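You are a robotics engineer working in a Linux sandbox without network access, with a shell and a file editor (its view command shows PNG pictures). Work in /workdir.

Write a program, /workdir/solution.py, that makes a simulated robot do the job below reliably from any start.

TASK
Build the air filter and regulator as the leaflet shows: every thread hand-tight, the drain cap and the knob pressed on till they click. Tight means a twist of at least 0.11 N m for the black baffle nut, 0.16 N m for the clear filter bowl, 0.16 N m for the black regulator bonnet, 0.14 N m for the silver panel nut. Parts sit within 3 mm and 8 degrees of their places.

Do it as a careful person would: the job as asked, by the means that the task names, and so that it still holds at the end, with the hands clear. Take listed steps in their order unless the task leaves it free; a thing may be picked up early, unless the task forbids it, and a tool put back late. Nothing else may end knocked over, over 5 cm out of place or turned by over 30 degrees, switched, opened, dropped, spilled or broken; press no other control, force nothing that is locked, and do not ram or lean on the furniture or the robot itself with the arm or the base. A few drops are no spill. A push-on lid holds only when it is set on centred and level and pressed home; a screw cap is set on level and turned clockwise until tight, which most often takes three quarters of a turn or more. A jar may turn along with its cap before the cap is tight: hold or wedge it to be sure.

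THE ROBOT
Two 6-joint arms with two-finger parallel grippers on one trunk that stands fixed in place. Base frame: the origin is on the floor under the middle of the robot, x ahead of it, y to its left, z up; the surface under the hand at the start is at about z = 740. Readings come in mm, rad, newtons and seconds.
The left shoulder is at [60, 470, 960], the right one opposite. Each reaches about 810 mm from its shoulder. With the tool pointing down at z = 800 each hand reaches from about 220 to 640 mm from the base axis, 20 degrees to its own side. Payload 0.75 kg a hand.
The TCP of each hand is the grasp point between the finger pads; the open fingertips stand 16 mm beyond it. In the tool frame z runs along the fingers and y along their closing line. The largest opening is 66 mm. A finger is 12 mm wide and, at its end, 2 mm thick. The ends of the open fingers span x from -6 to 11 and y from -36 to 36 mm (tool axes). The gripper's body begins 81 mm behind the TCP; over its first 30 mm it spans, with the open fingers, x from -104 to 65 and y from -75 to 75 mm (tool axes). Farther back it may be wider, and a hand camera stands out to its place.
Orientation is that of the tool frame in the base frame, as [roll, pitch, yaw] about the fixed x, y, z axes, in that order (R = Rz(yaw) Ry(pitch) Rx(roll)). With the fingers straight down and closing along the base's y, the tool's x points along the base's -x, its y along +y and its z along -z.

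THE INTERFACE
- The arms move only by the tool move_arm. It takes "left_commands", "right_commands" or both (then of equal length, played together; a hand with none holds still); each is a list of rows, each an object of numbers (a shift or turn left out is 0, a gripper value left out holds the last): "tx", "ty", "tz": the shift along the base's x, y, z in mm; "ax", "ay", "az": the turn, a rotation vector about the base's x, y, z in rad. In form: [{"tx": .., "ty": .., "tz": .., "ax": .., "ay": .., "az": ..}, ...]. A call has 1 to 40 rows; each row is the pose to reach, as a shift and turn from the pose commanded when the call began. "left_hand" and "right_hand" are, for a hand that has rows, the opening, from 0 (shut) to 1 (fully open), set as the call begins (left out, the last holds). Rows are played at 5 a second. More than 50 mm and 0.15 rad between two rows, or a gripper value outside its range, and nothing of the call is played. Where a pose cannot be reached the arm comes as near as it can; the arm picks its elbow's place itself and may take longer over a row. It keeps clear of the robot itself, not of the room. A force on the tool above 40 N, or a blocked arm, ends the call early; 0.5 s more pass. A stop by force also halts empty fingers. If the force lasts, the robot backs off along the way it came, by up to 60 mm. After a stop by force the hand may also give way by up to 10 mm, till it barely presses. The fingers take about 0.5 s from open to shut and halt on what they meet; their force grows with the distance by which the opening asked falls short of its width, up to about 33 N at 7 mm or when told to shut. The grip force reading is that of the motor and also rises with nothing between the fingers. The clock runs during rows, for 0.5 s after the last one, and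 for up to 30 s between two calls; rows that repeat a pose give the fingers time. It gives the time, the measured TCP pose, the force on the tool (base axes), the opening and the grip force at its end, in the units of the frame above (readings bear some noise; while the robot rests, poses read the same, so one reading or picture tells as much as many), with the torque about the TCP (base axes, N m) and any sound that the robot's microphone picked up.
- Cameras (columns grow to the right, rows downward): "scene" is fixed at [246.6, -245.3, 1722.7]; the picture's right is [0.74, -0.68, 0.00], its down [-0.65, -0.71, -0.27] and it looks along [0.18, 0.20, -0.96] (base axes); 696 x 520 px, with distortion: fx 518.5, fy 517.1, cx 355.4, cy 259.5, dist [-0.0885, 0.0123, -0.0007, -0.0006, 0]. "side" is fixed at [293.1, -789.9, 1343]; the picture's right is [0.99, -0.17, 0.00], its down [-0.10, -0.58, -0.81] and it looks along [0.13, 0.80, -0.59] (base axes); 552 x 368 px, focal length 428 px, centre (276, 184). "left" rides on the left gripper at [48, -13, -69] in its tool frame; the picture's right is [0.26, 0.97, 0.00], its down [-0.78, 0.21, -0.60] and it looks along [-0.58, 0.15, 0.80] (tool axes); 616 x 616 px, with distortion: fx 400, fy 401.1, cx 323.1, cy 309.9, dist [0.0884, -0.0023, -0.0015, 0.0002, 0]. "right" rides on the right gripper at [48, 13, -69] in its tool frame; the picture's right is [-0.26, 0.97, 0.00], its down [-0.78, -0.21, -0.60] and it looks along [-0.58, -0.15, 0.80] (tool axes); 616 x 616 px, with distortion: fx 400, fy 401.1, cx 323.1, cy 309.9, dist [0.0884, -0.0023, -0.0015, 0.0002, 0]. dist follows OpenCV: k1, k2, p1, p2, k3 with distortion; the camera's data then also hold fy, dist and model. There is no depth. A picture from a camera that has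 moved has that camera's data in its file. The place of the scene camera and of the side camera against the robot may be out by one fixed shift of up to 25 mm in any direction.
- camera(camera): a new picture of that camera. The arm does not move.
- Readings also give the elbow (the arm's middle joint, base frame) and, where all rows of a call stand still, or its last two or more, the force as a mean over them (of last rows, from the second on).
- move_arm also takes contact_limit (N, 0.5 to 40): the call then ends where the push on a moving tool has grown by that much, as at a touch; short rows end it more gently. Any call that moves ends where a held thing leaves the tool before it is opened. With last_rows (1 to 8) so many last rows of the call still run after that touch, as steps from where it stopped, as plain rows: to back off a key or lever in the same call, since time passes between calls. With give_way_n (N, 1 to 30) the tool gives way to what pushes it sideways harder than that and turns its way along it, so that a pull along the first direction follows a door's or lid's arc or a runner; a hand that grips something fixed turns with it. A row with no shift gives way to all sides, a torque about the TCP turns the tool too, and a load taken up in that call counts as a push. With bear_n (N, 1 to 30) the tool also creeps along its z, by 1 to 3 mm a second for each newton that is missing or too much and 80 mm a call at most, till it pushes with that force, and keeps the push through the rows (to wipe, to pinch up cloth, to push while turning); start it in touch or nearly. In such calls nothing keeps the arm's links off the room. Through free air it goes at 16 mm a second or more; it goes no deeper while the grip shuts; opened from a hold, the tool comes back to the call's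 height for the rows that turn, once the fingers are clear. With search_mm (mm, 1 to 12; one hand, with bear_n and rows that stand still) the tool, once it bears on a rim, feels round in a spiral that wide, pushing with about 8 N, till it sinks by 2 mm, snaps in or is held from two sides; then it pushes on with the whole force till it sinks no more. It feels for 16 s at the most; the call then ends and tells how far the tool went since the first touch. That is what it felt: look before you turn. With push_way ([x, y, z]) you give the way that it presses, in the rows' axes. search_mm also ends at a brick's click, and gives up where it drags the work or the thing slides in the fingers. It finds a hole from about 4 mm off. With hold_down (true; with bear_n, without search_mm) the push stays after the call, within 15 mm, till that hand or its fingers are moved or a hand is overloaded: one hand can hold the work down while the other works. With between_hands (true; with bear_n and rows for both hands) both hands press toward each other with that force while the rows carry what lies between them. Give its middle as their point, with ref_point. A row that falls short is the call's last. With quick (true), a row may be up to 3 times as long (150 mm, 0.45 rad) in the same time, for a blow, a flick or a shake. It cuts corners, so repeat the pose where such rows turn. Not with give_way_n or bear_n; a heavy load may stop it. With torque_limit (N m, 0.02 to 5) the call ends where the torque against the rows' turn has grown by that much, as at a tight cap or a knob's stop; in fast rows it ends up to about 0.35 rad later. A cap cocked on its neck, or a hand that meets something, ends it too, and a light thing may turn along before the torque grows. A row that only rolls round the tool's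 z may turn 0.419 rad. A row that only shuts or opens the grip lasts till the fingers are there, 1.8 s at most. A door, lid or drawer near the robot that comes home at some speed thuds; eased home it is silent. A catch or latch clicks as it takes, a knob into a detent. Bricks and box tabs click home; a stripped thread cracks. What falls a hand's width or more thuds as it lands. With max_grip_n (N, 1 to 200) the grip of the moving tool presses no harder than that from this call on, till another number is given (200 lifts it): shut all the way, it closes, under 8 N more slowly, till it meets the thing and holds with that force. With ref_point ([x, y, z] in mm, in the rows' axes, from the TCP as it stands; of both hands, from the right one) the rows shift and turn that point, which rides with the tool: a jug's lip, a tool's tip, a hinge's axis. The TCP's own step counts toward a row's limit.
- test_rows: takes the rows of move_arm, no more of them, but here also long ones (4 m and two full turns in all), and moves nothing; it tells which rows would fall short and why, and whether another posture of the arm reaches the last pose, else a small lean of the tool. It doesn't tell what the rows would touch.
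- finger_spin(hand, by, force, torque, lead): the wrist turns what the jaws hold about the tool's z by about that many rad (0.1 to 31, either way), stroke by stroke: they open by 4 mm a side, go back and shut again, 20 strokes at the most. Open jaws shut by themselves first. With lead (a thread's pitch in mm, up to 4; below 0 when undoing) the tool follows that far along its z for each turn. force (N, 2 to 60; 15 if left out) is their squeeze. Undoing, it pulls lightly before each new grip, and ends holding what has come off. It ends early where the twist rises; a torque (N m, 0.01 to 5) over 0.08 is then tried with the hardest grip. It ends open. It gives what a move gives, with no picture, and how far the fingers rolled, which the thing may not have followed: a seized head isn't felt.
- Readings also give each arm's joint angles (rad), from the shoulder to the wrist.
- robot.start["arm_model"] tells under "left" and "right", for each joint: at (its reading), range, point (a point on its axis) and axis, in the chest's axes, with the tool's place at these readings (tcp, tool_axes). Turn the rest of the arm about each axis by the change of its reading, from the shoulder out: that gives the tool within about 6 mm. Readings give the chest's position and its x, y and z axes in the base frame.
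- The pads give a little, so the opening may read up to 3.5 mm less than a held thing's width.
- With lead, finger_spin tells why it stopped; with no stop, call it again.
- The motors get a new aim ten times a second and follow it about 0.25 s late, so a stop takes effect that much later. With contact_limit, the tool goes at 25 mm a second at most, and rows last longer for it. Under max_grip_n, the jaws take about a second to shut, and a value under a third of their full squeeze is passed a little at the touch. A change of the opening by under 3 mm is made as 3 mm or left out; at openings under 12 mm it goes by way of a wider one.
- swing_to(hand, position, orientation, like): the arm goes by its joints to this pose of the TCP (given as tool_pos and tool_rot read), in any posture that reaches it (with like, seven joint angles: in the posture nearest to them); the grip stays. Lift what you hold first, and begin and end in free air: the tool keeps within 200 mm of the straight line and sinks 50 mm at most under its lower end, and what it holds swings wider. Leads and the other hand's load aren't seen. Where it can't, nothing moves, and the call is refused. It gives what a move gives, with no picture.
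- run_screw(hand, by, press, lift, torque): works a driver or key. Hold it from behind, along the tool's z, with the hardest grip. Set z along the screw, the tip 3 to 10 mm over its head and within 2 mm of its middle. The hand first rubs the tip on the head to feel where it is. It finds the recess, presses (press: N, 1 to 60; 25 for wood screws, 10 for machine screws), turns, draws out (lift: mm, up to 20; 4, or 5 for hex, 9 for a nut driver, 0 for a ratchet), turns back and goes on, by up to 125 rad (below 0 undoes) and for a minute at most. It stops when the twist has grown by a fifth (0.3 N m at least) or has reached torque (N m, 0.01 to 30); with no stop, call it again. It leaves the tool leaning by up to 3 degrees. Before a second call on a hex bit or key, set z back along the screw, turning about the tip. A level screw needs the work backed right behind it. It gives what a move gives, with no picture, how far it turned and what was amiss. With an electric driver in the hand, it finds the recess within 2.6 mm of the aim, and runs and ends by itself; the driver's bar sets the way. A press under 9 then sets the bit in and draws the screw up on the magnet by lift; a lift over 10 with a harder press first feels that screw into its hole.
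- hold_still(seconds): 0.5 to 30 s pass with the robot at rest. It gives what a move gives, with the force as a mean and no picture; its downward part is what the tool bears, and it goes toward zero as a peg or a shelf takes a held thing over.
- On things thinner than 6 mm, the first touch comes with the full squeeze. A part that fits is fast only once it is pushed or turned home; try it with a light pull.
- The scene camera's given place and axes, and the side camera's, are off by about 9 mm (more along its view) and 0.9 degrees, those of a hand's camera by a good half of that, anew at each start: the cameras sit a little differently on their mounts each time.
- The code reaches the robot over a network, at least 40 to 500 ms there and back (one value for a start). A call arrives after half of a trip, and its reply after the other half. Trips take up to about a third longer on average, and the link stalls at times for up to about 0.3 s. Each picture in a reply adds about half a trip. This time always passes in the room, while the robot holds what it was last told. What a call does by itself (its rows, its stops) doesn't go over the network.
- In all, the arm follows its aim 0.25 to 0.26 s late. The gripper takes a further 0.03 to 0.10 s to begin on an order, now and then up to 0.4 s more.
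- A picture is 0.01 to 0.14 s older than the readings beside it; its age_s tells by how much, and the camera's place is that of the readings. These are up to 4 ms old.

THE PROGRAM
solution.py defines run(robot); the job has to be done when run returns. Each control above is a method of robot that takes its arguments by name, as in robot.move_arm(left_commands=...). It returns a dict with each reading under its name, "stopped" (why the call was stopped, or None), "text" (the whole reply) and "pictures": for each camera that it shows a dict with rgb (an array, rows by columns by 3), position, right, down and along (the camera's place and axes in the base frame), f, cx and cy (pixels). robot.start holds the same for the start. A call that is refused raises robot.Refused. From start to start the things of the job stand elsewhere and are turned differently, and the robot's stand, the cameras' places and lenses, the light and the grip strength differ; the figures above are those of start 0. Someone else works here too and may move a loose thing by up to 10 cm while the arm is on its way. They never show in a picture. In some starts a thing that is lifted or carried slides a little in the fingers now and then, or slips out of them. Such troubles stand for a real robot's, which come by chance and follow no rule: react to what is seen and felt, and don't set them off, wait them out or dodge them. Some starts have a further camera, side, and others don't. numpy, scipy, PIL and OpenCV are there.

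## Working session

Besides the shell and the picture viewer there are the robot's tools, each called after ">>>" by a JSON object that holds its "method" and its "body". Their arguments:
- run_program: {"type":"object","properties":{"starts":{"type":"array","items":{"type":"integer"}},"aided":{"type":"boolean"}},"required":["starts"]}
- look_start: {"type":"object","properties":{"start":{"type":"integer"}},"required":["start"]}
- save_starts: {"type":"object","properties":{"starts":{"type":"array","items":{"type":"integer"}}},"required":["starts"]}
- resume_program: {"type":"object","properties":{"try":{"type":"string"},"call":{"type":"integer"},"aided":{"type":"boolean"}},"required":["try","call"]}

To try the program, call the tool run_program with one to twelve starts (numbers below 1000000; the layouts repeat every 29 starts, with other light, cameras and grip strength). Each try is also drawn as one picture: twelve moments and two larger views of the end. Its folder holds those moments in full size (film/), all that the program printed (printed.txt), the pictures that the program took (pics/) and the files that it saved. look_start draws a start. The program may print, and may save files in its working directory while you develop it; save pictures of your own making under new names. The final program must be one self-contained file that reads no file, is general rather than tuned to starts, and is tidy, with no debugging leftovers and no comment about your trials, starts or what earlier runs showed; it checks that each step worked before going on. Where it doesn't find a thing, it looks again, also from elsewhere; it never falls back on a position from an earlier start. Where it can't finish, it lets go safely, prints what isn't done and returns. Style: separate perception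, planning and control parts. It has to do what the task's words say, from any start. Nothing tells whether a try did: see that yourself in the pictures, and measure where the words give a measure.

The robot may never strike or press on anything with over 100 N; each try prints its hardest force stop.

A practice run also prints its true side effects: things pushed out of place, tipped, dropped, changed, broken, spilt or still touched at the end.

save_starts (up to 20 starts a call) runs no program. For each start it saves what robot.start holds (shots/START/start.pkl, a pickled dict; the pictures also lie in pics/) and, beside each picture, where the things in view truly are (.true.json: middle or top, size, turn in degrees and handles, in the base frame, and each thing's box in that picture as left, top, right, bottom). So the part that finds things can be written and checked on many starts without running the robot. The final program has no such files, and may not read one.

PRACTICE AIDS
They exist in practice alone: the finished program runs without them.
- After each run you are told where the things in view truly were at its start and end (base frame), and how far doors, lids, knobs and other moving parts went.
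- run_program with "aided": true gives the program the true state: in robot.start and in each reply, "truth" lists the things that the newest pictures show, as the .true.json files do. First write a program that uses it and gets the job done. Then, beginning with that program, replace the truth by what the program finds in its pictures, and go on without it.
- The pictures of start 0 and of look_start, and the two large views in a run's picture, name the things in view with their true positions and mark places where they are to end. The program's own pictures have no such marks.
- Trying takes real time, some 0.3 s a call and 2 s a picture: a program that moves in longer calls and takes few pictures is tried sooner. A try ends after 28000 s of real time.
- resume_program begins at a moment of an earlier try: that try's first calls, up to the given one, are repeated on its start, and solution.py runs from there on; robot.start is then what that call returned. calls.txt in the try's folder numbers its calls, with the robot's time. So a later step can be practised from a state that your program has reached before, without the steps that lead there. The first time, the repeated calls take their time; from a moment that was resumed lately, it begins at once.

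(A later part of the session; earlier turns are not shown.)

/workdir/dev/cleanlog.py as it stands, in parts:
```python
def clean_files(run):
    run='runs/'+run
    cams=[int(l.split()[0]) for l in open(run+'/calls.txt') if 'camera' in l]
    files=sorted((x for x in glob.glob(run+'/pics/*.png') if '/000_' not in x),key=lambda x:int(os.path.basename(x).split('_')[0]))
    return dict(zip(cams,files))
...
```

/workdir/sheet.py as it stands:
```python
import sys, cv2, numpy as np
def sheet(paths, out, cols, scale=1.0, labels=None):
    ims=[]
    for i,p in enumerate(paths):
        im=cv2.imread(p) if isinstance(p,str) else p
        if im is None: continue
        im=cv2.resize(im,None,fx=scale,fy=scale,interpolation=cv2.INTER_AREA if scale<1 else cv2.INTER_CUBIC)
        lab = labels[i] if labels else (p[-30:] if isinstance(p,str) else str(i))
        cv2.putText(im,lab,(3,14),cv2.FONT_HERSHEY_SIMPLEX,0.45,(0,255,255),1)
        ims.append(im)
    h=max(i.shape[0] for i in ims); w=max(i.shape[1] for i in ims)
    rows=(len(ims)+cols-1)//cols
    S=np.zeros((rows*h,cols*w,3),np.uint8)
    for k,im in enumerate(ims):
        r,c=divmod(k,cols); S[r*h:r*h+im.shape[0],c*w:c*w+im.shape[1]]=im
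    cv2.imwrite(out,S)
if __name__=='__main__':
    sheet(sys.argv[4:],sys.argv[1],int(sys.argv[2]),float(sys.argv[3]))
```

>>> {"method": "run_program", "body": {"starts": [109,114,115,116,117,118,119,120,121]}}

```text
start 109: the program ran to its end; ended at 2181 s after 1196 calls; force stops 0; side effects: none; picture: runs/052_start109/film.png
truly, at the start (base frame, mm): red bowl seal middle [345.0, 70.0, 761.0], turned -90.0 degrees; white swirl vane middle [345.0, 150.0, 758.0], turned -90.0 degrees; bronze filter element middle [345.0, 225.0, 768.0], turned -90.0 degrees; black bowl guard middle [465.0, 225.0, 782.0], turned -90.0 degrees; small valve spring middle [278.0, -193.0, 751.0], turned 175.0 degrees; brass poppet middle [352.0, -150.0, 767.0], turned 29.0 degrees; white valve seat middle [345.0, -350.0, 763.0], turned -90.0 degrees; black diaphragm middle [287.0, -78.0, 756.0], turned -17.0 degrees; green main spring middle [272.0, -397.0, 751.0], turned -79.0 degrees; steel spring button middle [529.0, -409.0, 747.0], turned -31.0 degrees; black baffle nut middle [605.0, -50.0, 755.0], turned 98.0 degrees; clear filter bowl middle [540.0, 140.0, 800.0], turned -90.0 degrees; orange drain cap middle [430.0, 145.0, 759.0], turned -90.0 degrees; black regulator bonnet middle [583.0, -337.0, 778.0], turned 158.0 degrees; silver panel nut middle [488.0, -311.0, 757.0], turned -99.0 degrees; blue adjusting knob middle [591.0, -132.0, 767.0], turned -12.0 degrees
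truly, at the end (base frame, mm): red bowl seal middle [490.0, -17.0, 804.0], turned -129.0 degrees; white swirl vane middle [491.0, -17.0, 822.0], turned -140.0 degrees; bronze filter element middle [490.0, -16.0, 844.0], turned -152.0 degrees; black bowl guard middle [490.0, -17.0, 832.0], turned -140.0 degrees; small valve spring middle [490.0, -113.0, 815.0], turned -163.0 degrees; brass poppet middle [491.0, -112.0, 832.0], turned 19.0 degrees; white valve seat middle [491.0, -112.0, 827.0], turned -70.0 degrees; black diaphragm middle [491.0, -112.0, 846.0], turned -154.0 degrees; green main spring middle [490.0, -112.0, 859.0], turned 1.0 degrees; steel spring button middle [490.0, -112.0, 876.0], turned -81.0 degrees; black baffle nut middle [490.0, -17.0, 867.0], turned 178.0 degrees; clear filter bowl middle [490.0, -17.0, 855.0], turned -135.0 degrees; orange drain cap middle [490.0, -17.0, 901.0], turned -140.0 degrees; black regulator bonnet middle [490.0, -113.0, 847.0], turned -149.0 degrees; silver panel nut middle [490.0, -113.0, 856.0], turned -79.0 degrees; blue adjusting knob middle [490.0, -113.0, 880.0], turned -53.0 degrees
All parts are home.

start 114: the program ran to its end; ended at 2217 s after 1298 calls; force stops 0; side effects: none; picture: runs/052_start114/film.png
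truly, at the start (base frame, mm): red bowl seal middle [395.0, 120.0, 761.0], turned -90.0 degrees; white swirl vane middle [395.0, 200.0, 758.0], turned -90.0 degrees; bronze filter element middle [395.0, 275.0, 768.0], turned -90.0 degrees; black bowl guard middle [515.0, 275.0, 782.0], turned -90.0 degrees; small valve spring middle [376.0, -246.0, 763.0], turned 161.0 degrees; brass poppet middle [434.0, -160.0, 767.0], turned 26.0 degrees; white valve seat middle [395.0, -300.0, 763.0], turned -90.0 degrees; black diaphragm middle [490.0, -150.0, 759.0], turned -90.0 degrees; green main spring middle [438.0, -374.0, 751.0], turned -179.0 degrees; steel spring button middle [617.0, -327.0, 759.0], turned 17.0 degrees; black baffle nut middle [367.0, -16.0, 759.0], turned -58.0 degrees; clear filter bowl middle [590.0, 190.0, 800.0], turned -90.0 degrees; orange drain cap middle [480.0, 195.0, 759.0], turned -90.0 degrees; black regulator bonnet middle [467.0, -392.0, 766.0], turned 13.0 degrees; silver panel nut middle [664.0, -178.0, 752.0], turned 155.0 degrees; blue adjusting knob middle [560.0, -154.0, 767.0], turned -114.0 degrees
truly, at the end (base frame, mm): red bowl seal middle [539.0, 33.0, 804.0], turned -94.0 degrees; white swirl vane middle [540.0, 32.0, 822.0], turned -48.0 degrees; bronze filter element middle [539.0, 34.0, 844.0], turned -49.0 degrees; black bowl guard middle [540.0, 33.0, 832.0], turned -79.0 degrees; small valve spring middle [540.0, -63.0, 815.0], turned -156.0 degrees; brass poppet middle [539.0, -63.0, 832.0], turned 51.0 degrees; white valve seat middle [539.0, -64.0, 827.0], turned -22.0 degrees; black diaphragm middle [539.0, -63.0, 846.0], turned -83.0 degrees; green main spring middle [539.0, -63.0, 859.0], turned -102.0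 degrees; steel spring button middle [539.0, -64.0, 876.0], turned 47.0 degrees; black baffle nut middle [540.0, 33.0, 867.0], turned -36.0 degrees; clear filter bowl middle [540.0, 33.0, 855.0], turned -99.0 degrees; orange drain cap middle [540.0, 33.0, 901.0], turned -60.0 degrees; black regulator bonnet middle [540.0, -63.0, 847.0], turned -85.0 degrees; silver panel nut middle [540.0, -63.0, 856.0], turned 166.0 degrees; blue adjusting knob middle [540.0, -63.0, 880.0], turned -123.0 degrees
All parts are home.

start 115: the program ran to its end; ended at 2133 s after 1167 calls; force stops 0; side effects: none; picture: runs/052_start115/film.png
truly, at the start (base frame, mm): red bowl seal middle [345.0, 170.0, 761.0], turned -90.0 degrees; white swirl vane middle [345.0, 250.0, 758.0], turned -90.0 degrees; bronze filter element middle [345.0, 325.0, 768.0], turned -90.0 degrees; black bowl guard middle [465.0, 325.0, 782.0], turned -90.0 degrees; small valve spring middle [410.0, -41.0, 763.0], turned -54.0 degrees; brass poppet middle [390.0, -91.0, 767.0], turned 146.0 degrees; white valve seat middle [345.0, -250.0, 763.0], turned -90.0 degrees; black diaphragm middle [314.0, -7.0, 759.0], turned 35.0 degrees; green main spring middle [341.0, -206.0, 768.0], turned -134.0 degrees; steel spring button middle [282.0, -218.0, 747.0], turned -131.0 degrees; black baffle nut middle [581.0, 337.0, 759.0], turned -120.0 degrees; clear filter bowl middle [540.0, 240.0, 800.0], turned -90.0 degrees; orange drain cap middle [430.0, 245.0, 759.0], turned -90.0 degrees; black regulator bonnet middle [480.0, -254.0, 778.0], turned -54.0 degrees; silver panel nut middle [611.0, 32.0, 752.0], turned -55.0 degrees; blue adjusting knob middle [617.0, -89.0, 755.0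], turned -70.0 degrees
truly, at the end (base frame, mm): red bowl seal middle [490.0, 84.0, 804.0], turned -95.0 degrees; white swirl vane middle [490.0, 83.0, 822.0], turned -79.0 degrees; bronze filter element middle [490.0, 83.0, 844.0], turned -129.0 degrees; black bowl guard middle [490.0, 83.0, 832.0], turned -109.0 degrees; small valve spring middle [490.0, -13.0, 815.0], turned -63.0 degrees; brass poppet middle [491.0, -13.0, 832.0], turned 146.0 degrees; white valve seat middle [491.0, -13.0, 827.0], turned -131.0 degrees; black diaphragm middle [491.0, -12.0, 846.0], turned 6.0 degrees; green main spring middle [491.0, -13.0, 859.0], turned -171.0 degrees; steel spring button middle [491.0, -13.0, 876.0], turned 98.0 degrees; black baffle nut middle [490.0, 83.0, 867.0], turned -142.0 degrees; clear filter bowl middle [490.0, 83.0, 855.0], turned -99.0 degrees; orange drain cap middle [490.0, 83.0, 901.0], turned -102.0 degrees; black regulator bonnet middle [491.0, -13.0, 847.0], turned -163.0 degrees; silver panel nut middle [491.0, -13.0, 856.0], turned 5.0 degrees; blue adjusting knob middle [491.0, -13.0, 880.0], turned -40.0 degrees
All parts are home.

start 116: the program ran to its end; ended at 2445 s after 1223 calls; force stops 0; side effects: none; picture: runs/052_start116/film.png
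truly, at the start (base frame, mm): red bowl seal middle [345.0, 70.0, 761.0], turned -90.0 degrees; white swirl vane middle [345.0, 150.0, 758.0], turned -90.0 degrees; bronze filter element middle [345.0, 225.0, 768.0], turned -90.0 degrees; black bowl guard middle [465.0, 225.0, 782.0], turned -90.0 degrees; small valve spring middle [379.0, -295.0, 763.0], turned -123.0 degrees; brass poppet middle [414.0, -179.0, 767.0], turned 104.0 degrees; white valve seat middle [345.0, -350.0, 763.0], turned -90.0 degrees; black diaphragm middle [285.0, -377.0, 755.0], turned -58.0 degrees; green main spring middle [308.0, -112.0, 768.0], turned 42.0 degrees; steel spring button middle [562.0, -354.0, 759.0], turned 127.0 degrees; black baffle nut middle [423.0, 87.0, 759.0], turned -124.0 degrees; clear filter bowl middle [540.0, 140.0, 800.0], turned -90.0 degrees; orange drain cap middle [430.0, 145.0, 759.0], turned -90.0 degrees; black regulator bonnet middle [499.0, -386.0, 778.0], turned -69.0 degrees; silver panel nut middle [631.0, -289.0, 745.0], turned -159.0 degrees; blue adjusting knob middle [587.0, -120.0, 767.0], turned -140.0 degrees
truly, at the end (base frame, mm): red bowl seal middle [491.0, -16.0, 804.0], turned -69.0 degrees; white swirl vane middle [491.0, -16.0, 822.0], turned -131.0 degrees; bronze filter element middle [492.0, -16.0, 844.0], turned -151.0 degrees; black bowl guard middle [491.0, -16.0, 832.0], turned -138.0 degrees; small valve spring middle [491.0, -111.0, 815.0], turned -121.0 degrees; brass poppet middle [492.0, -111.0, 832.0], turned 103.0 degrees; white valve seat middle [491.0, -111.0, 827.0], turned -70.0 degrees; black diaphragm middle [492.0, -111.0, 846.0], turned -134.0 degrees; green main spring middle [492.0, -111.0,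 859.0], turned 33.0 degrees; steel spring button middle [492.0, -111.0, 876.0], turned 146.0 degrees; black baffle nut middle [491.0, -16.0, 867.0], turned 171.0 degrees; clear filter bowl middle [491.0, -16.0, 855.0], turned -111.0 degrees; orange drain cap middle [491.0, -16.0, 901.0], turned -131.0 degrees; black regulator bonnet middle [491.0, -112.0, 847.0], turned -145.0 degrees; silver panel nut middle [491.0, -112.0, 856.0], turned -153.0 degrees; blue adjusting knob middle [491.0, -112.0, 880.0], turned 158.0 degrees
Setback, red bowl seal: stopped in row 6 (left hand): the held thing left the tool; the commanded pose is now the measured one
All parts are home.

start 117: the program ran to its end; ended at 2185 s after 1151 calls; force stops 0; side effects: none; picture: runs/052_start117/film.png
truly, at the start (base frame, mm): red bowl seal middle [345.0, 170.0, 761.0], turned -90.0 degrees; white swirl vane middle [345.0, 250.0, 758.0], turned -90.0 degrees; bronze filter element middle [345.0, 325.0, 768.0], turned -90.0 degrees; black bowl guard middle [465.0, 325.0, 782.0], turned -90.0 degrees; small valve spring middle [420.0, -84.0, 763.0], turned 77.0 degrees; brass poppet middle [305.0, -144.0, 767.0], turned -13.0 degrees; white valve seat middle [345.0, -250.0, 763.0], turned -90.0 degrees; black diaphragm middle [288.0, -240.0, 757.0], turned -82.0 degrees; green main spring middle [468.0, -244.0, 768.0], turned -4.0 degrees; steel spring button middle [281.0, -297.0, 747.0], turned -134.0 degrees; black baffle nut middle [409.0, 191.0, 759.0], turned 95.0 degrees; clear filter bowl middle [540.0, 240.0, 800.0], turned -90.0 degrees; orange drain cap middle [430.0, 245.0, 759.0], turned -90.0 degrees; black regulator bonnet middle [567.0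, -356.0, 766.0], turned -77.0 degrees; silver panel nut middle [619.0, -222.0, 745.0], turned -101.0 degrees; blue adjusting knob middle [521.0, -142.0, 767.0], turned -176.0 degrees
truly, at the end (base frame, mm): red bowl seal middle [491.0, 84.0, 804.0], turned -105.0 degrees; white swirl vane middle [491.0, 83.0, 822.0], turned -88.0 degrees; bronze filter element middle [490.0, 84.0, 844.0], turned -134.0 degrees; black bowl guard middle [491.0, 84.0, 832.0], turned -109.0 degrees; small valve spring middle [491.0, -12.0, 815.0], turned 71.0 degrees; brass poppet middle [491.0, -12.0, 832.0], turned -43.0 degrees; white valve seat middle [491.0, -12.0, 827.0], turned -28.0 degrees; black diaphragm middle [491.0, -12.0, 846.0], turned 154.0 degrees; green main spring middle [490.0, -12.0, 859.0], turned 50.0 degrees; steel spring button middle [491.0, -11.0, 876.0], turned 102.0 degrees; black baffle nut middle [491.0, 84.0, 867.0], turned 81.0 degrees; clear filter bowl middle [491.0, 84.0, 855.0], turned -99.0 degrees; orange drain cap middle [491.0, 84.0, 901.0], turned -110.0 degrees; black regulator bonnet middle [491.0, -12.0, 847.0], turned 117.0 degrees; silver panel nut middle [491.0, -12.0, 856.0], turned -54.0 degrees; blue adjusting knob middle [491.0, -12.0, 880.0], turned -155.0 degrees
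All parts are home.

start 118: the program ran to its end; ended at 2298 s after 1205 calls; force stops 0; side effects: none; picture: runs/052_start118/film.png
truly, at the start (base frame, mm): red bowl seal middle [345.0, 170.0, 761.0], turned -90.0 degrees; white swirl vane middle [345.0, 250.0, 758.0], turned -90.0 degrees; bronze filter element middle [345.0, 325.0, 768.0], turned -90.0 degrees; black bowl guard middle [465.0, 325.0, 782.0], turned -90.0 degrees; small valve spring middle [284.0, -164.0, 746.0], turned 89.0 degrees; brass poppet middle [324.0, -42.0, 767.0], turned 110.0 degrees; white valve seat middle [345.0, -250.0, 763.0], turned -90.0 degrees; black diaphragm middle [303.0, 69.0, 759.0], turned 176.0 degrees; green main spring middle [316.0, 14.0, 768.0], turned -68.0 degrees; steel spring button middle [410.0, -227.0, 759.0], turned 86.0 degrees; black baffle nut middle [319.0, 376.0, 755.0], turned 75.0 degrees; clear filter bowl middle [540.0, 240.0, 800.0], turned -90.0 degrees; orange drain cap middle [430.0, 245.0, 759.0], turned -90.0 degrees; black regulator bonnet middle [510.0, -253.0, 778.0], turned -146.0 degrees; silver panel nut middle [633.0, -104.0, 745.0], turned 137.0 degrees; blue adjusting knob middle [550.0, -135.0, 767.0], turned -141.0 degrees
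truly, at the end (base frame, mm): red bowl seal middle [490.0, 83.0, 805.0], turned -101.0 degrees; white swirl vane middle [491.0, 83.0, 822.0], turned -95.0 degrees; bronze filter element middle [490.0, 84.0, 844.0], turned -60.0 degrees; black bowl guard middle [490.0, 84.0, 832.0], turned -97.0 degrees; small valve spring middle [490.0, -13.0, 815.0], turned -111.0 degrees; brass poppet middle [490.0, -14.0, 832.0], turned 100.0 degrees; white valve seat middle [490.0, -13.0, 827.0], turned -31.0 degrees; black diaphragm middle [489.0, -14.0, 846.0], turned 146.0 degrees; green main spring middle [489.0, -13.0, 859.0], turned -81.0 degrees; steel spring button middle [490.0, -14.0, 876.0], turned 143.0 degrees; black baffle nut middle [490.0, 83.0, 867.0], turned 83.0 degrees; clear filter bowl middle [490.0, 83.0, 855.0], turned -99.0 degrees; orange drain cap middle [490.0, 83.0, 901.0], turned -87.0 degrees; black regulator bonnet middle [490.0, -13.0, 847.0], turned -138.0 degrees; silver panel nut middle [490.0, -13.0, 856.0], turned 154.0 degrees; blue adjusting knob middle [490.0, -13.0, 880.0], turned -131.0 degrees
Setback, black regulator bonnet: stopped in row 7 (right hand): the held thing left the tool; the commanded pose is now the measured one
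All parts are home.

start 119: the program ran to its end; ended at 2348 s after 1101 calls; force stops 1, the hardest at 40 N; side effects: none; picture: runs/052_start119/film.png
truly, at the start (base frame, mm): red bowl seal middle [345.0, 20.0, 761.0], turned -90.0 degrees; white swirl vane middle [345.0, 100.0, 758.0], turned -90.0 degrees; bronze filter element middle [345.0, 175.0, 768.0], turned -90.0 degrees; black bowl guard middle [465.0, 175.0, 782.0], turned -90.0 degrees; small valve spring middle [317.0, -275.0, 763.0], turned -166.0 degrees; brass poppet middle [376.0, -194.0, 767.0], turned 30.0 degrees; white valve seat middle [345.0, -400.0, 763.0], turned -90.0 degrees; black diaphragm middle [440.0, -250.0, 759.0], turned -90.0 degrees; green main spring middle [430.0, -325.0, 768.0], turned -90.0 degrees; steel spring button middle [425.0, -400.0, 759.0], turned -90.0 degrees; black baffle nut middle [281.0, -106.0, 754.0], turned -33.0 degrees; clear filter bowl middle [540.0, 90.0, 800.0], turned -90.0 degrees; orange drain cap middle [430.0, 95.0, 759.0], turned -90.0 degrees; black regulator bonnet middle [495.0, -457.0, 767.0], turned -20.0 degrees; silver panel nut middle [610.0, -184.0, 752.0], turned 151.0 degrees; blue adjusting knob middle [591.0, -282.0, 767.0], turned -114.0 degrees
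truly, at the end (base frame, mm): red bowl seal middle [490.0, -67.0, 804.0], turned -34.0 degrees; white swirl vane middle [491.0, -67.0, 822.0], turned -111.0 degrees; bronze filter element middle [491.0, -67.0, 844.0], turned -30.0 degrees; black bowl guard middle [491.0, -67.0, 832.0], turned -72.0 degrees; small valve spring middle [490.0, -163.0, 815.0], turned -172.0 degrees; brass poppet middle [489.0, -162.0, 832.0], turned 40.0 degrees; white valve seat middle [490.0, -162.0, 827.0], turned -40.0 degrees; black diaphragm middle [489.0, -163.0, 846.0], turned -70.0 degrees; green main spring middle [490.0, -163.0, 859.0], turned -49.0 degrees; steel spring button middle [490.0, -163.0, 876.0], turned -41.0 degrees; black baffle nut middle [490.0, -67.0, 867.0], turned -165.0 degrees; clear filter bowl middle [490.0, -67.0, 855.0], turned -80.0 degrees; orange drain cap middle [490.0, -67.0, 901.0], turned -110.0 degrees; black regulator bonnet middle [490.0, -163.0, 847.0], turned 174.0 degrees; silver panel nut middle [490.0, -163.0, 856.0], turned 174.0 degrees; blue adjusting knob middle [490.0, -163.0, 880.0], turned -94.0 degrees
Setback, red bowl seal: stopped in row 4 (right hand): the force on the tool passed its limit at 40 N (the readings are from after the stop); the commanded pose is now the measured one
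All parts are home.

start 120: the program ran to its end; ended at 1998 s after 1138 calls; force stops 0; side effects: none; picture: runs/052_start120/film.png
truly, at the start (base frame, mm): red bowl seal middle [295.0, 120.0, 761.0], turned -90.0 degrees; white swirl vane middle [295.0, 200.0, 758.0], turned -90.0 degrees; bronze filter element middle [295.0, 275.0, 768.0], turned -90.0 degrees; black bowl guard middle [415.0, 275.0, 782.0], turned -90.0 degrees; small valve spring middle [270.0, -90.0, 763.0], turned -1.0 degrees; brass poppet middle [338.0, -157.0, 767.0], turned 93.0 degrees; white valve seat middle [295.0, -300.0, 763.0], turned -90.0 degrees; black diaphragm middle [557.0, 77.0, 755.0], turned 56.0 degrees; green main spring middle [380.0, -225.0, 768.0], turned -90.0 degrees; steel spring button middle [432.0, -329.0, 759.0], turned 100.0 degrees; black baffle nut middle [445.0, 114.0, 759.0], turned -81.0 degrees; clear filter bowl middle [490.0, 190.0, 800.0], turned -90.0 degrees; orange drain cap middle [380.0, 195.0, 759.0], turned -90.0 degrees; black regulator bonnet middle [485.0, -300.0, 796.0], turned -90.0 degrees; silver panel nut middle [571.0, -260.0, 745.0], turned 95.0 degrees; blue adjusting knob middle [558.0, -68.0, 763.0], turned 160.0 degrees
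truly, at the end (base frame, mm): red bowl seal middle [440.0, 33.0, 804.0], turned 156.0 degrees; white swirl vane middle [441.0, 34.0, 822.0], turned -86.0 degrees; bronze filter element middle [440.0, 33.0, 844.0], turned -59.0 degrees; black bowl guard middle [440.0, 33.0, 832.0], turned -97.0 degrees; small valve spring middle [441.0, -63.0, 815.0], turned -108.0 degrees; brass poppet middle [440.0, -63.0, 832.0], turned 94.0 degrees; white valve seat middle [439.0, -62.0, 827.0], turned -69.0 degrees; black diaphragm middle [440.0, -63.0, 846.0], turned -45.0 degrees; green main spring middle [440.0, -63.0, 859.0], turned -90.0 degrees; steel spring button middle [440.0, -63.0, 876.0], turned 121.0 degrees; black baffle nut middle [441.0, 33.0, 867.0], turned -55.0 degrees; clear filter bowl middle [441.0, 33.0, 855.0], turned -99.0 degrees; orange drain cap middle [441.0, 33.0, 901.0], turned -89.0 degrees; black regulator bonnet middle [441.0, -63.0, 847.0], turned -59.0 degrees; silver panel nut middle [441.0, -63.0, 856.0], turned 131.0 degrees; blue adjusting knob middle [441.0, -63.0, 880.0], turned 163.0 degrees
Setback, red bowl seal: stopped in row 7 (right hand): the held thing left the tool; the commanded pose is now the measured one
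All parts are home.

start 121: the program ran to its end; ended at 2196 s after 1300 calls; force stops 0; side effects: none; picture: runs/052_start121/film.png
truly, at the start (base frame, mm): red bowl seal middle [395.0, 120.0, 761.0], turned -90.0 degrees; white swirl vane middle [395.0, 200.0, 758.0], turned -90.0 degrees; bronze filter element middle [395.0, 275.0, 768.0], turned -90.0 degrees; black bowl guard middle [515.0, 275.0, 782.0], turned -90.0 degrees; small valve spring middle [335.0, -169.0, 751.0], turned 162.0 degrees; brass poppet middle [362.0, -112.0, 767.0], turned 38.0 degrees; white valve seat middle [395.0, -300.0, 763.0], turned -90.0 degrees; black diaphragm middle [458.0, -315.0, 759.0], turned 50.0 degrees; green main spring middle [410.0, -250.0, 768.0], turned 81.0 degrees; steel spring button middle [624.0, -333.0, 759.0], turned 24.0 degrees; black baffle nut middle [490.0, 120.0, 759.0], turned -90.0 degrees; clear filter bowl middle [590.0, 190.0, 800.0], turned -90.0 degrees; orange drain cap middle [480.0, 195.0, 759.0], turned -90.0 degrees; black regulator bonnet middle [548.0, -316.0, 778.0], turned 175.0 degrees; silver panel nut middle [631.0, -18.0, 757.0], turned -81.0 degrees; blue adjusting knob middle [669.0, -275.0, 755.0], turned -179.0 degrees
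truly, at the end (base frame, mm): red bowl seal middle [541.0, 33.0, 804.0], turned -54.0 degrees; white swirl vane middle [541.0, 33.0, 822.0], turned -130.0 degrees; bronze filter element middle [541.0, 33.0, 844.0], turned -146.0 degrees; black bowl guard middle [541.0, 32.0, 832.0], turned -129.0 degrees; small valve spring middle [540.0, -63.0, 815.0], turned -162.0 degrees; brass poppet middle [540.0, -64.0, 832.0], turned 57.0 degrees; white valve seat middle [539.0, -64.0, 827.0], turned -121.0 degrees; black diaphragm middle [539.0, -64.0, 846.0], turned 101.0 degrees; green main spring middle [540.0, -64.0, 859.0], turned 49.0 degrees; steel spring button middle [540.0, -64.0, 876.0], turned 72.0 degrees; black baffle nut middle [541.0, 33.0, 867.0], turned -123.0 degrees; clear filter bowl middle [541.0, 33.0, 855.0], turned -110.0 degrees; orange drain cap middle [541.0, 33.0, 901.0], turned -131.0 degrees; black regulator bonnet middle [541.0, -63.0, 847.0], turned -141.0 degrees; silver panel nut middle [541.0, -63.0, 856.0], turned -137.0 degrees; blue adjusting knob middle [541.0, -63.0, 880.0], turned -139.0 degrees
All parts are home.
```

View /workdir/runs/052_start119/film.png

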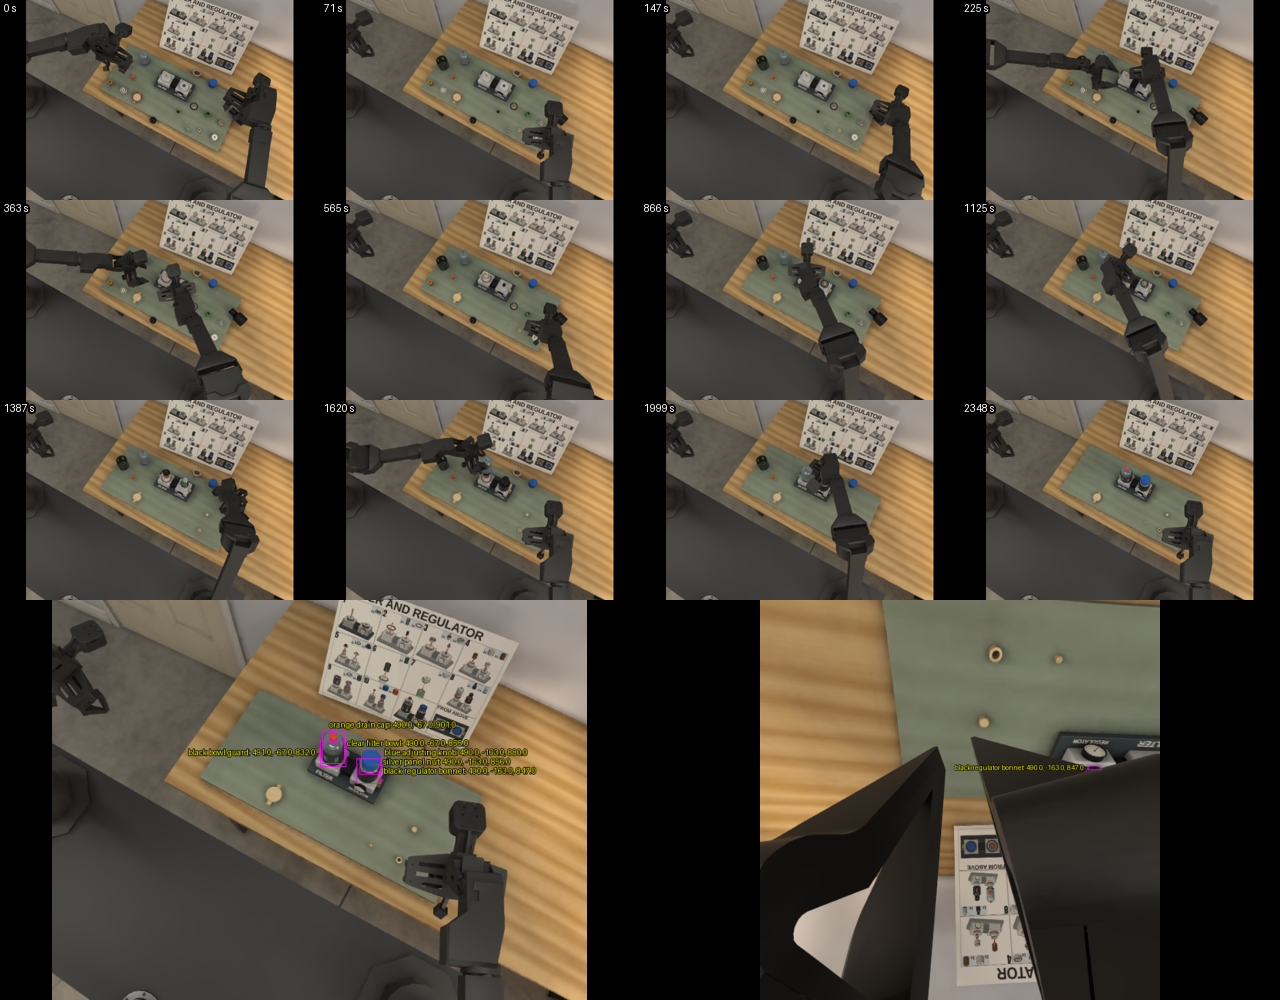

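```bash
cd /workdir; cat dev/cleanlog.py; ls runs/052_start119; head -3 runs/052_start119/calls.txt; grep -n -i "force\|stop" runs/052_start119/calls.txt | head
```

```text
def clean_files(run):
    run='runs/'+run
    cams=[int(l.split()[0]) for l in open(run+'/calls.txt') if 'camera' in l]
    files=sorted((x for x in glob.glob(run+'/pics/*.png') if '/000_' not in x),key=lambda x:int(os.path.basename(x).split('_')[0]))
    return dict(zip(cams,files))
def filepic(f): return Picture({**json.load(open(f[:-4]+'.json')),'rgb':cv2.imread(f)[...,::-1].copy()})
_B={}
def clean_scene(run,ns):
    F=clean_files(run); sc=Scene(start(0)); pics={}
    if run not in _B: sc.sight_body_from_afar(filepic(F[min(F)])); _B[run]=sc.mat.pose
    sc.mat.put(None,_B[run],0); sc.body.put(sc.mat,np.eye(4),0)
    for n in ns:
        h=F[n].split('_')[-1][:-4]; p=pics[h]=filepic(F[n]); m=sc.hands[h]
        if (run,n) not in _B:
            E=inverse(p.given_pose)@sc.body.pose
            _B[run,n]=EdgeFit(p,BODY_SHAPES).best(E,np.diag(np.repeat([16,.05],3)**2))
        s=_B[run,n]
        if s is None or s.support<.6: return None,None
        cam=sc.body.pose@inverse(s.pose); m.tool.put(None,cam@inverse(m.camera.offset),0); m.camera.put(None,cam,(.3,.3,.5,.001,.001,.001))
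        m.mat_colour=np.median(p.colours,axis=(0,1))
    sc.colour_fits=lambda *a:1
    return sc,pics
calls.txt
film
film.png
pics
printed.txt
solution.py
1 2.5 s swing_to
2 4.2 s swing_to
3 4.6 s camera
```

```bash
cd /workdir && awk '$2>215 && $2<480 {printf "%s:%s:%s ", $1,$2,substr($4,1,1)}' runs/052_start119/calls.txt; echo; ls runs/052_start119/film | head -20; grep -n "def " lib.py sheet.py
```

```text
60:218.3:m 61:218.7:c 62:219.2:c 63:222.0:m 64:222.4:c 65:223.0:c 66:225.2:m 67:227.3:m 68:227.7:c 69:228.3:c 70:230.8:m 71:231.2:c 72:231.8:c 73:233.8:m 74:235.3:m 75:237.6:m 76:238.0:c 77:238.5:c 78:243.1:m 79:247.8:m 80:248.2:c 81:255.9:m 82:257.4:m 83:263.5:m 84:263.9:c 85:266.2:m 86:266.6:c 87:268.6:m 88:268.9:c 89:270.7:m 90:272.2:m 91:273.7:m 92:275.2:m 93:276.7:m 94:278.1:m 95:280.4:m 96:282.7:m 97:283.1:c 98:289.2:m 99:290.7:m 100:295.6:m 101:295.9:c 102:296.5:c 103:299.0:m 104:299.4:c 105:299.9:c 106:302.5:m 107:302.9:c 108:303.4:c 109:305.7:m 110:307.1:m 111:309.4:m 112:309.8:c 113:310.4:c 114:317.1:m 115:318.4:m 116:319.9:m 117:324.8:m 118:325.1:c 119:327.5:m 120:327.9:c 121:329.8:m 122:332.9:m 123:334.6:m 124:336.3:m 125:337.9:m 126:339.8:m 127:341.5:m 128:343.1:m 129:345.0:m 130:346.2:s 131:350.2:m 132:351.4:s 133:352.8:m 134:358.3:m 135:359.8:m 136:363.1:m 137:363.5:c 138:364.0:c 139:369.9:m 140:371.4:m 141:375.7:m 142:376.1:c 143:378.4:m 144:378.8:c 145:380.7:m 146:383.8:m 147:385.4:m 148:387.1:m 149:388.4:m 150:390.9:m 151:391.3:c 152:393.2:m 153:394.7:m 154:399.0:m 155:399.4:c 156:405.8:m 157:411.9:m 158:415.0:m 159:415.4:c 160:415.9:c 161:422.8:m 162:424.3:m 163:428.0:m 164:428.3:c 165:430.9:m 166:431.3:c 167:433.8:m 168:434.2:c 169:436.1:m 170:437.8:m 171:440.1:m 172:442.3:m 173:442.7:c 174:447.9:m 175:453.4:m 176:453.8:c 177:454.4:c 178:456.9:m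 179:457.2:c 180:457.8:c 181:460.0:m 182:461.7:m 183:463.8:m 184:464.1:c 185:464.7:c 186:467.1:m 187:468.6:m 188:470.9:m 189:471.3:c 190:471.9:c 191:476.2:m 
00_0s.png
01_71s.png
02_147s.png
03_225s.png
04_363s.png
05_565s.png
06_866s.png
07_1125s.png
08_1387s.png
09_1620s.png
10_1999s.png
11_2348s.png
lib.py:6:def truth(s):
lib.py:11:def start(s): return pickle.load(open(f'/workdir/shots/{s}/start.pkl','rb'))
lib.py:12:def draw(pic,uv,k=1,col=(0,255,255),box=None,gamma=0.7,im=None):
lib.py:20:def loadlog(run):
lib.py:27:def picof(d,cam=None):
lib.py:30:def wire(pic,T,corners,im,k=1,col=(0,255,255)):
lib.py:38:def box_corners(low, high): return np.array(list(product(*zip(low, high))), float)
lib.py:39:def pointing(position, way):
lib.py:42:def truth_pose(t, kind):
lib.py:46:def fitsheet(run,sel,k=1,half=None,cols=5,scale=1.,L=None,dots=True,acc=None,gamma=.7):
lib.py:63:def survey_views(s,run='012'):
lib.py:72:    def __init__(s,**k): vars(s).update(k)
lib.py:73:def view_scene(v,s=None):
lib.py:79:def scene_of(d,unknown=()):
lib.py:88:def joint_log(L):
lib.py:102:def hand_of(f): return f.get('hand') or min(HANDS,key=lambda h:np.linalg.norm(apply(f['tools'][h][0],[48,0,-69])-f['camera'][:3,3]))
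lib.py:103:def mat_colours(L):
lib.py:108:def pair_scene(L,n,M):
sheet.py:2:def sheet(paths, out, cols, scale=1.0, labels=None):
```

```bash
cd /workdir && cat > /tmp/v.py <<'EOF'
exec(open('lib.py').read()); exec(open('dev/cleanlog.py').read()); exec(open('sheet.py').read())
F=clean_files('052_start119'); ns=[112,113,118,120,137,138,142,144,151]
sheet([F[n] for n in ns],'v/s119.png',3,0.75,[str(n) for n in ns])
EOF
python3 - < /tmp/v.py
```

```text
Traceback (most recent call last):
  File "<stdin>", line 1, in <module>
  File "<string>", line 18, in <module>
IndexError: list index out of range
```

View /workdir/v/s119.png

```text
The path /workdir/v/s119.png does not exist. Please provide a valid path.
```

```bash
cd /workdir && cat > /tmp/v.py <<'EOF'
exec(open('lib.py').read()); exec(open('dev/cleanlog.py').read())
F=clean_files('052_start119'); ns=[112,113,118,120,137,138,142,144,151]
ims=[]
for n in ns:
    im=cv2.imread(F[n])[20:440,110:530].copy(); cv2.putText(im,str(n)+F[n][-9:-4],(5,20),0,.7,(0,255,255),2); ims.append(im)
cv2.imwrite('v/s119.png',np.vstack([np.hstack(ims[i:i+3]) for i in (0,3,6)]))
EOF
python3 - < /tmp/v.py
```

```text
(no output)
```

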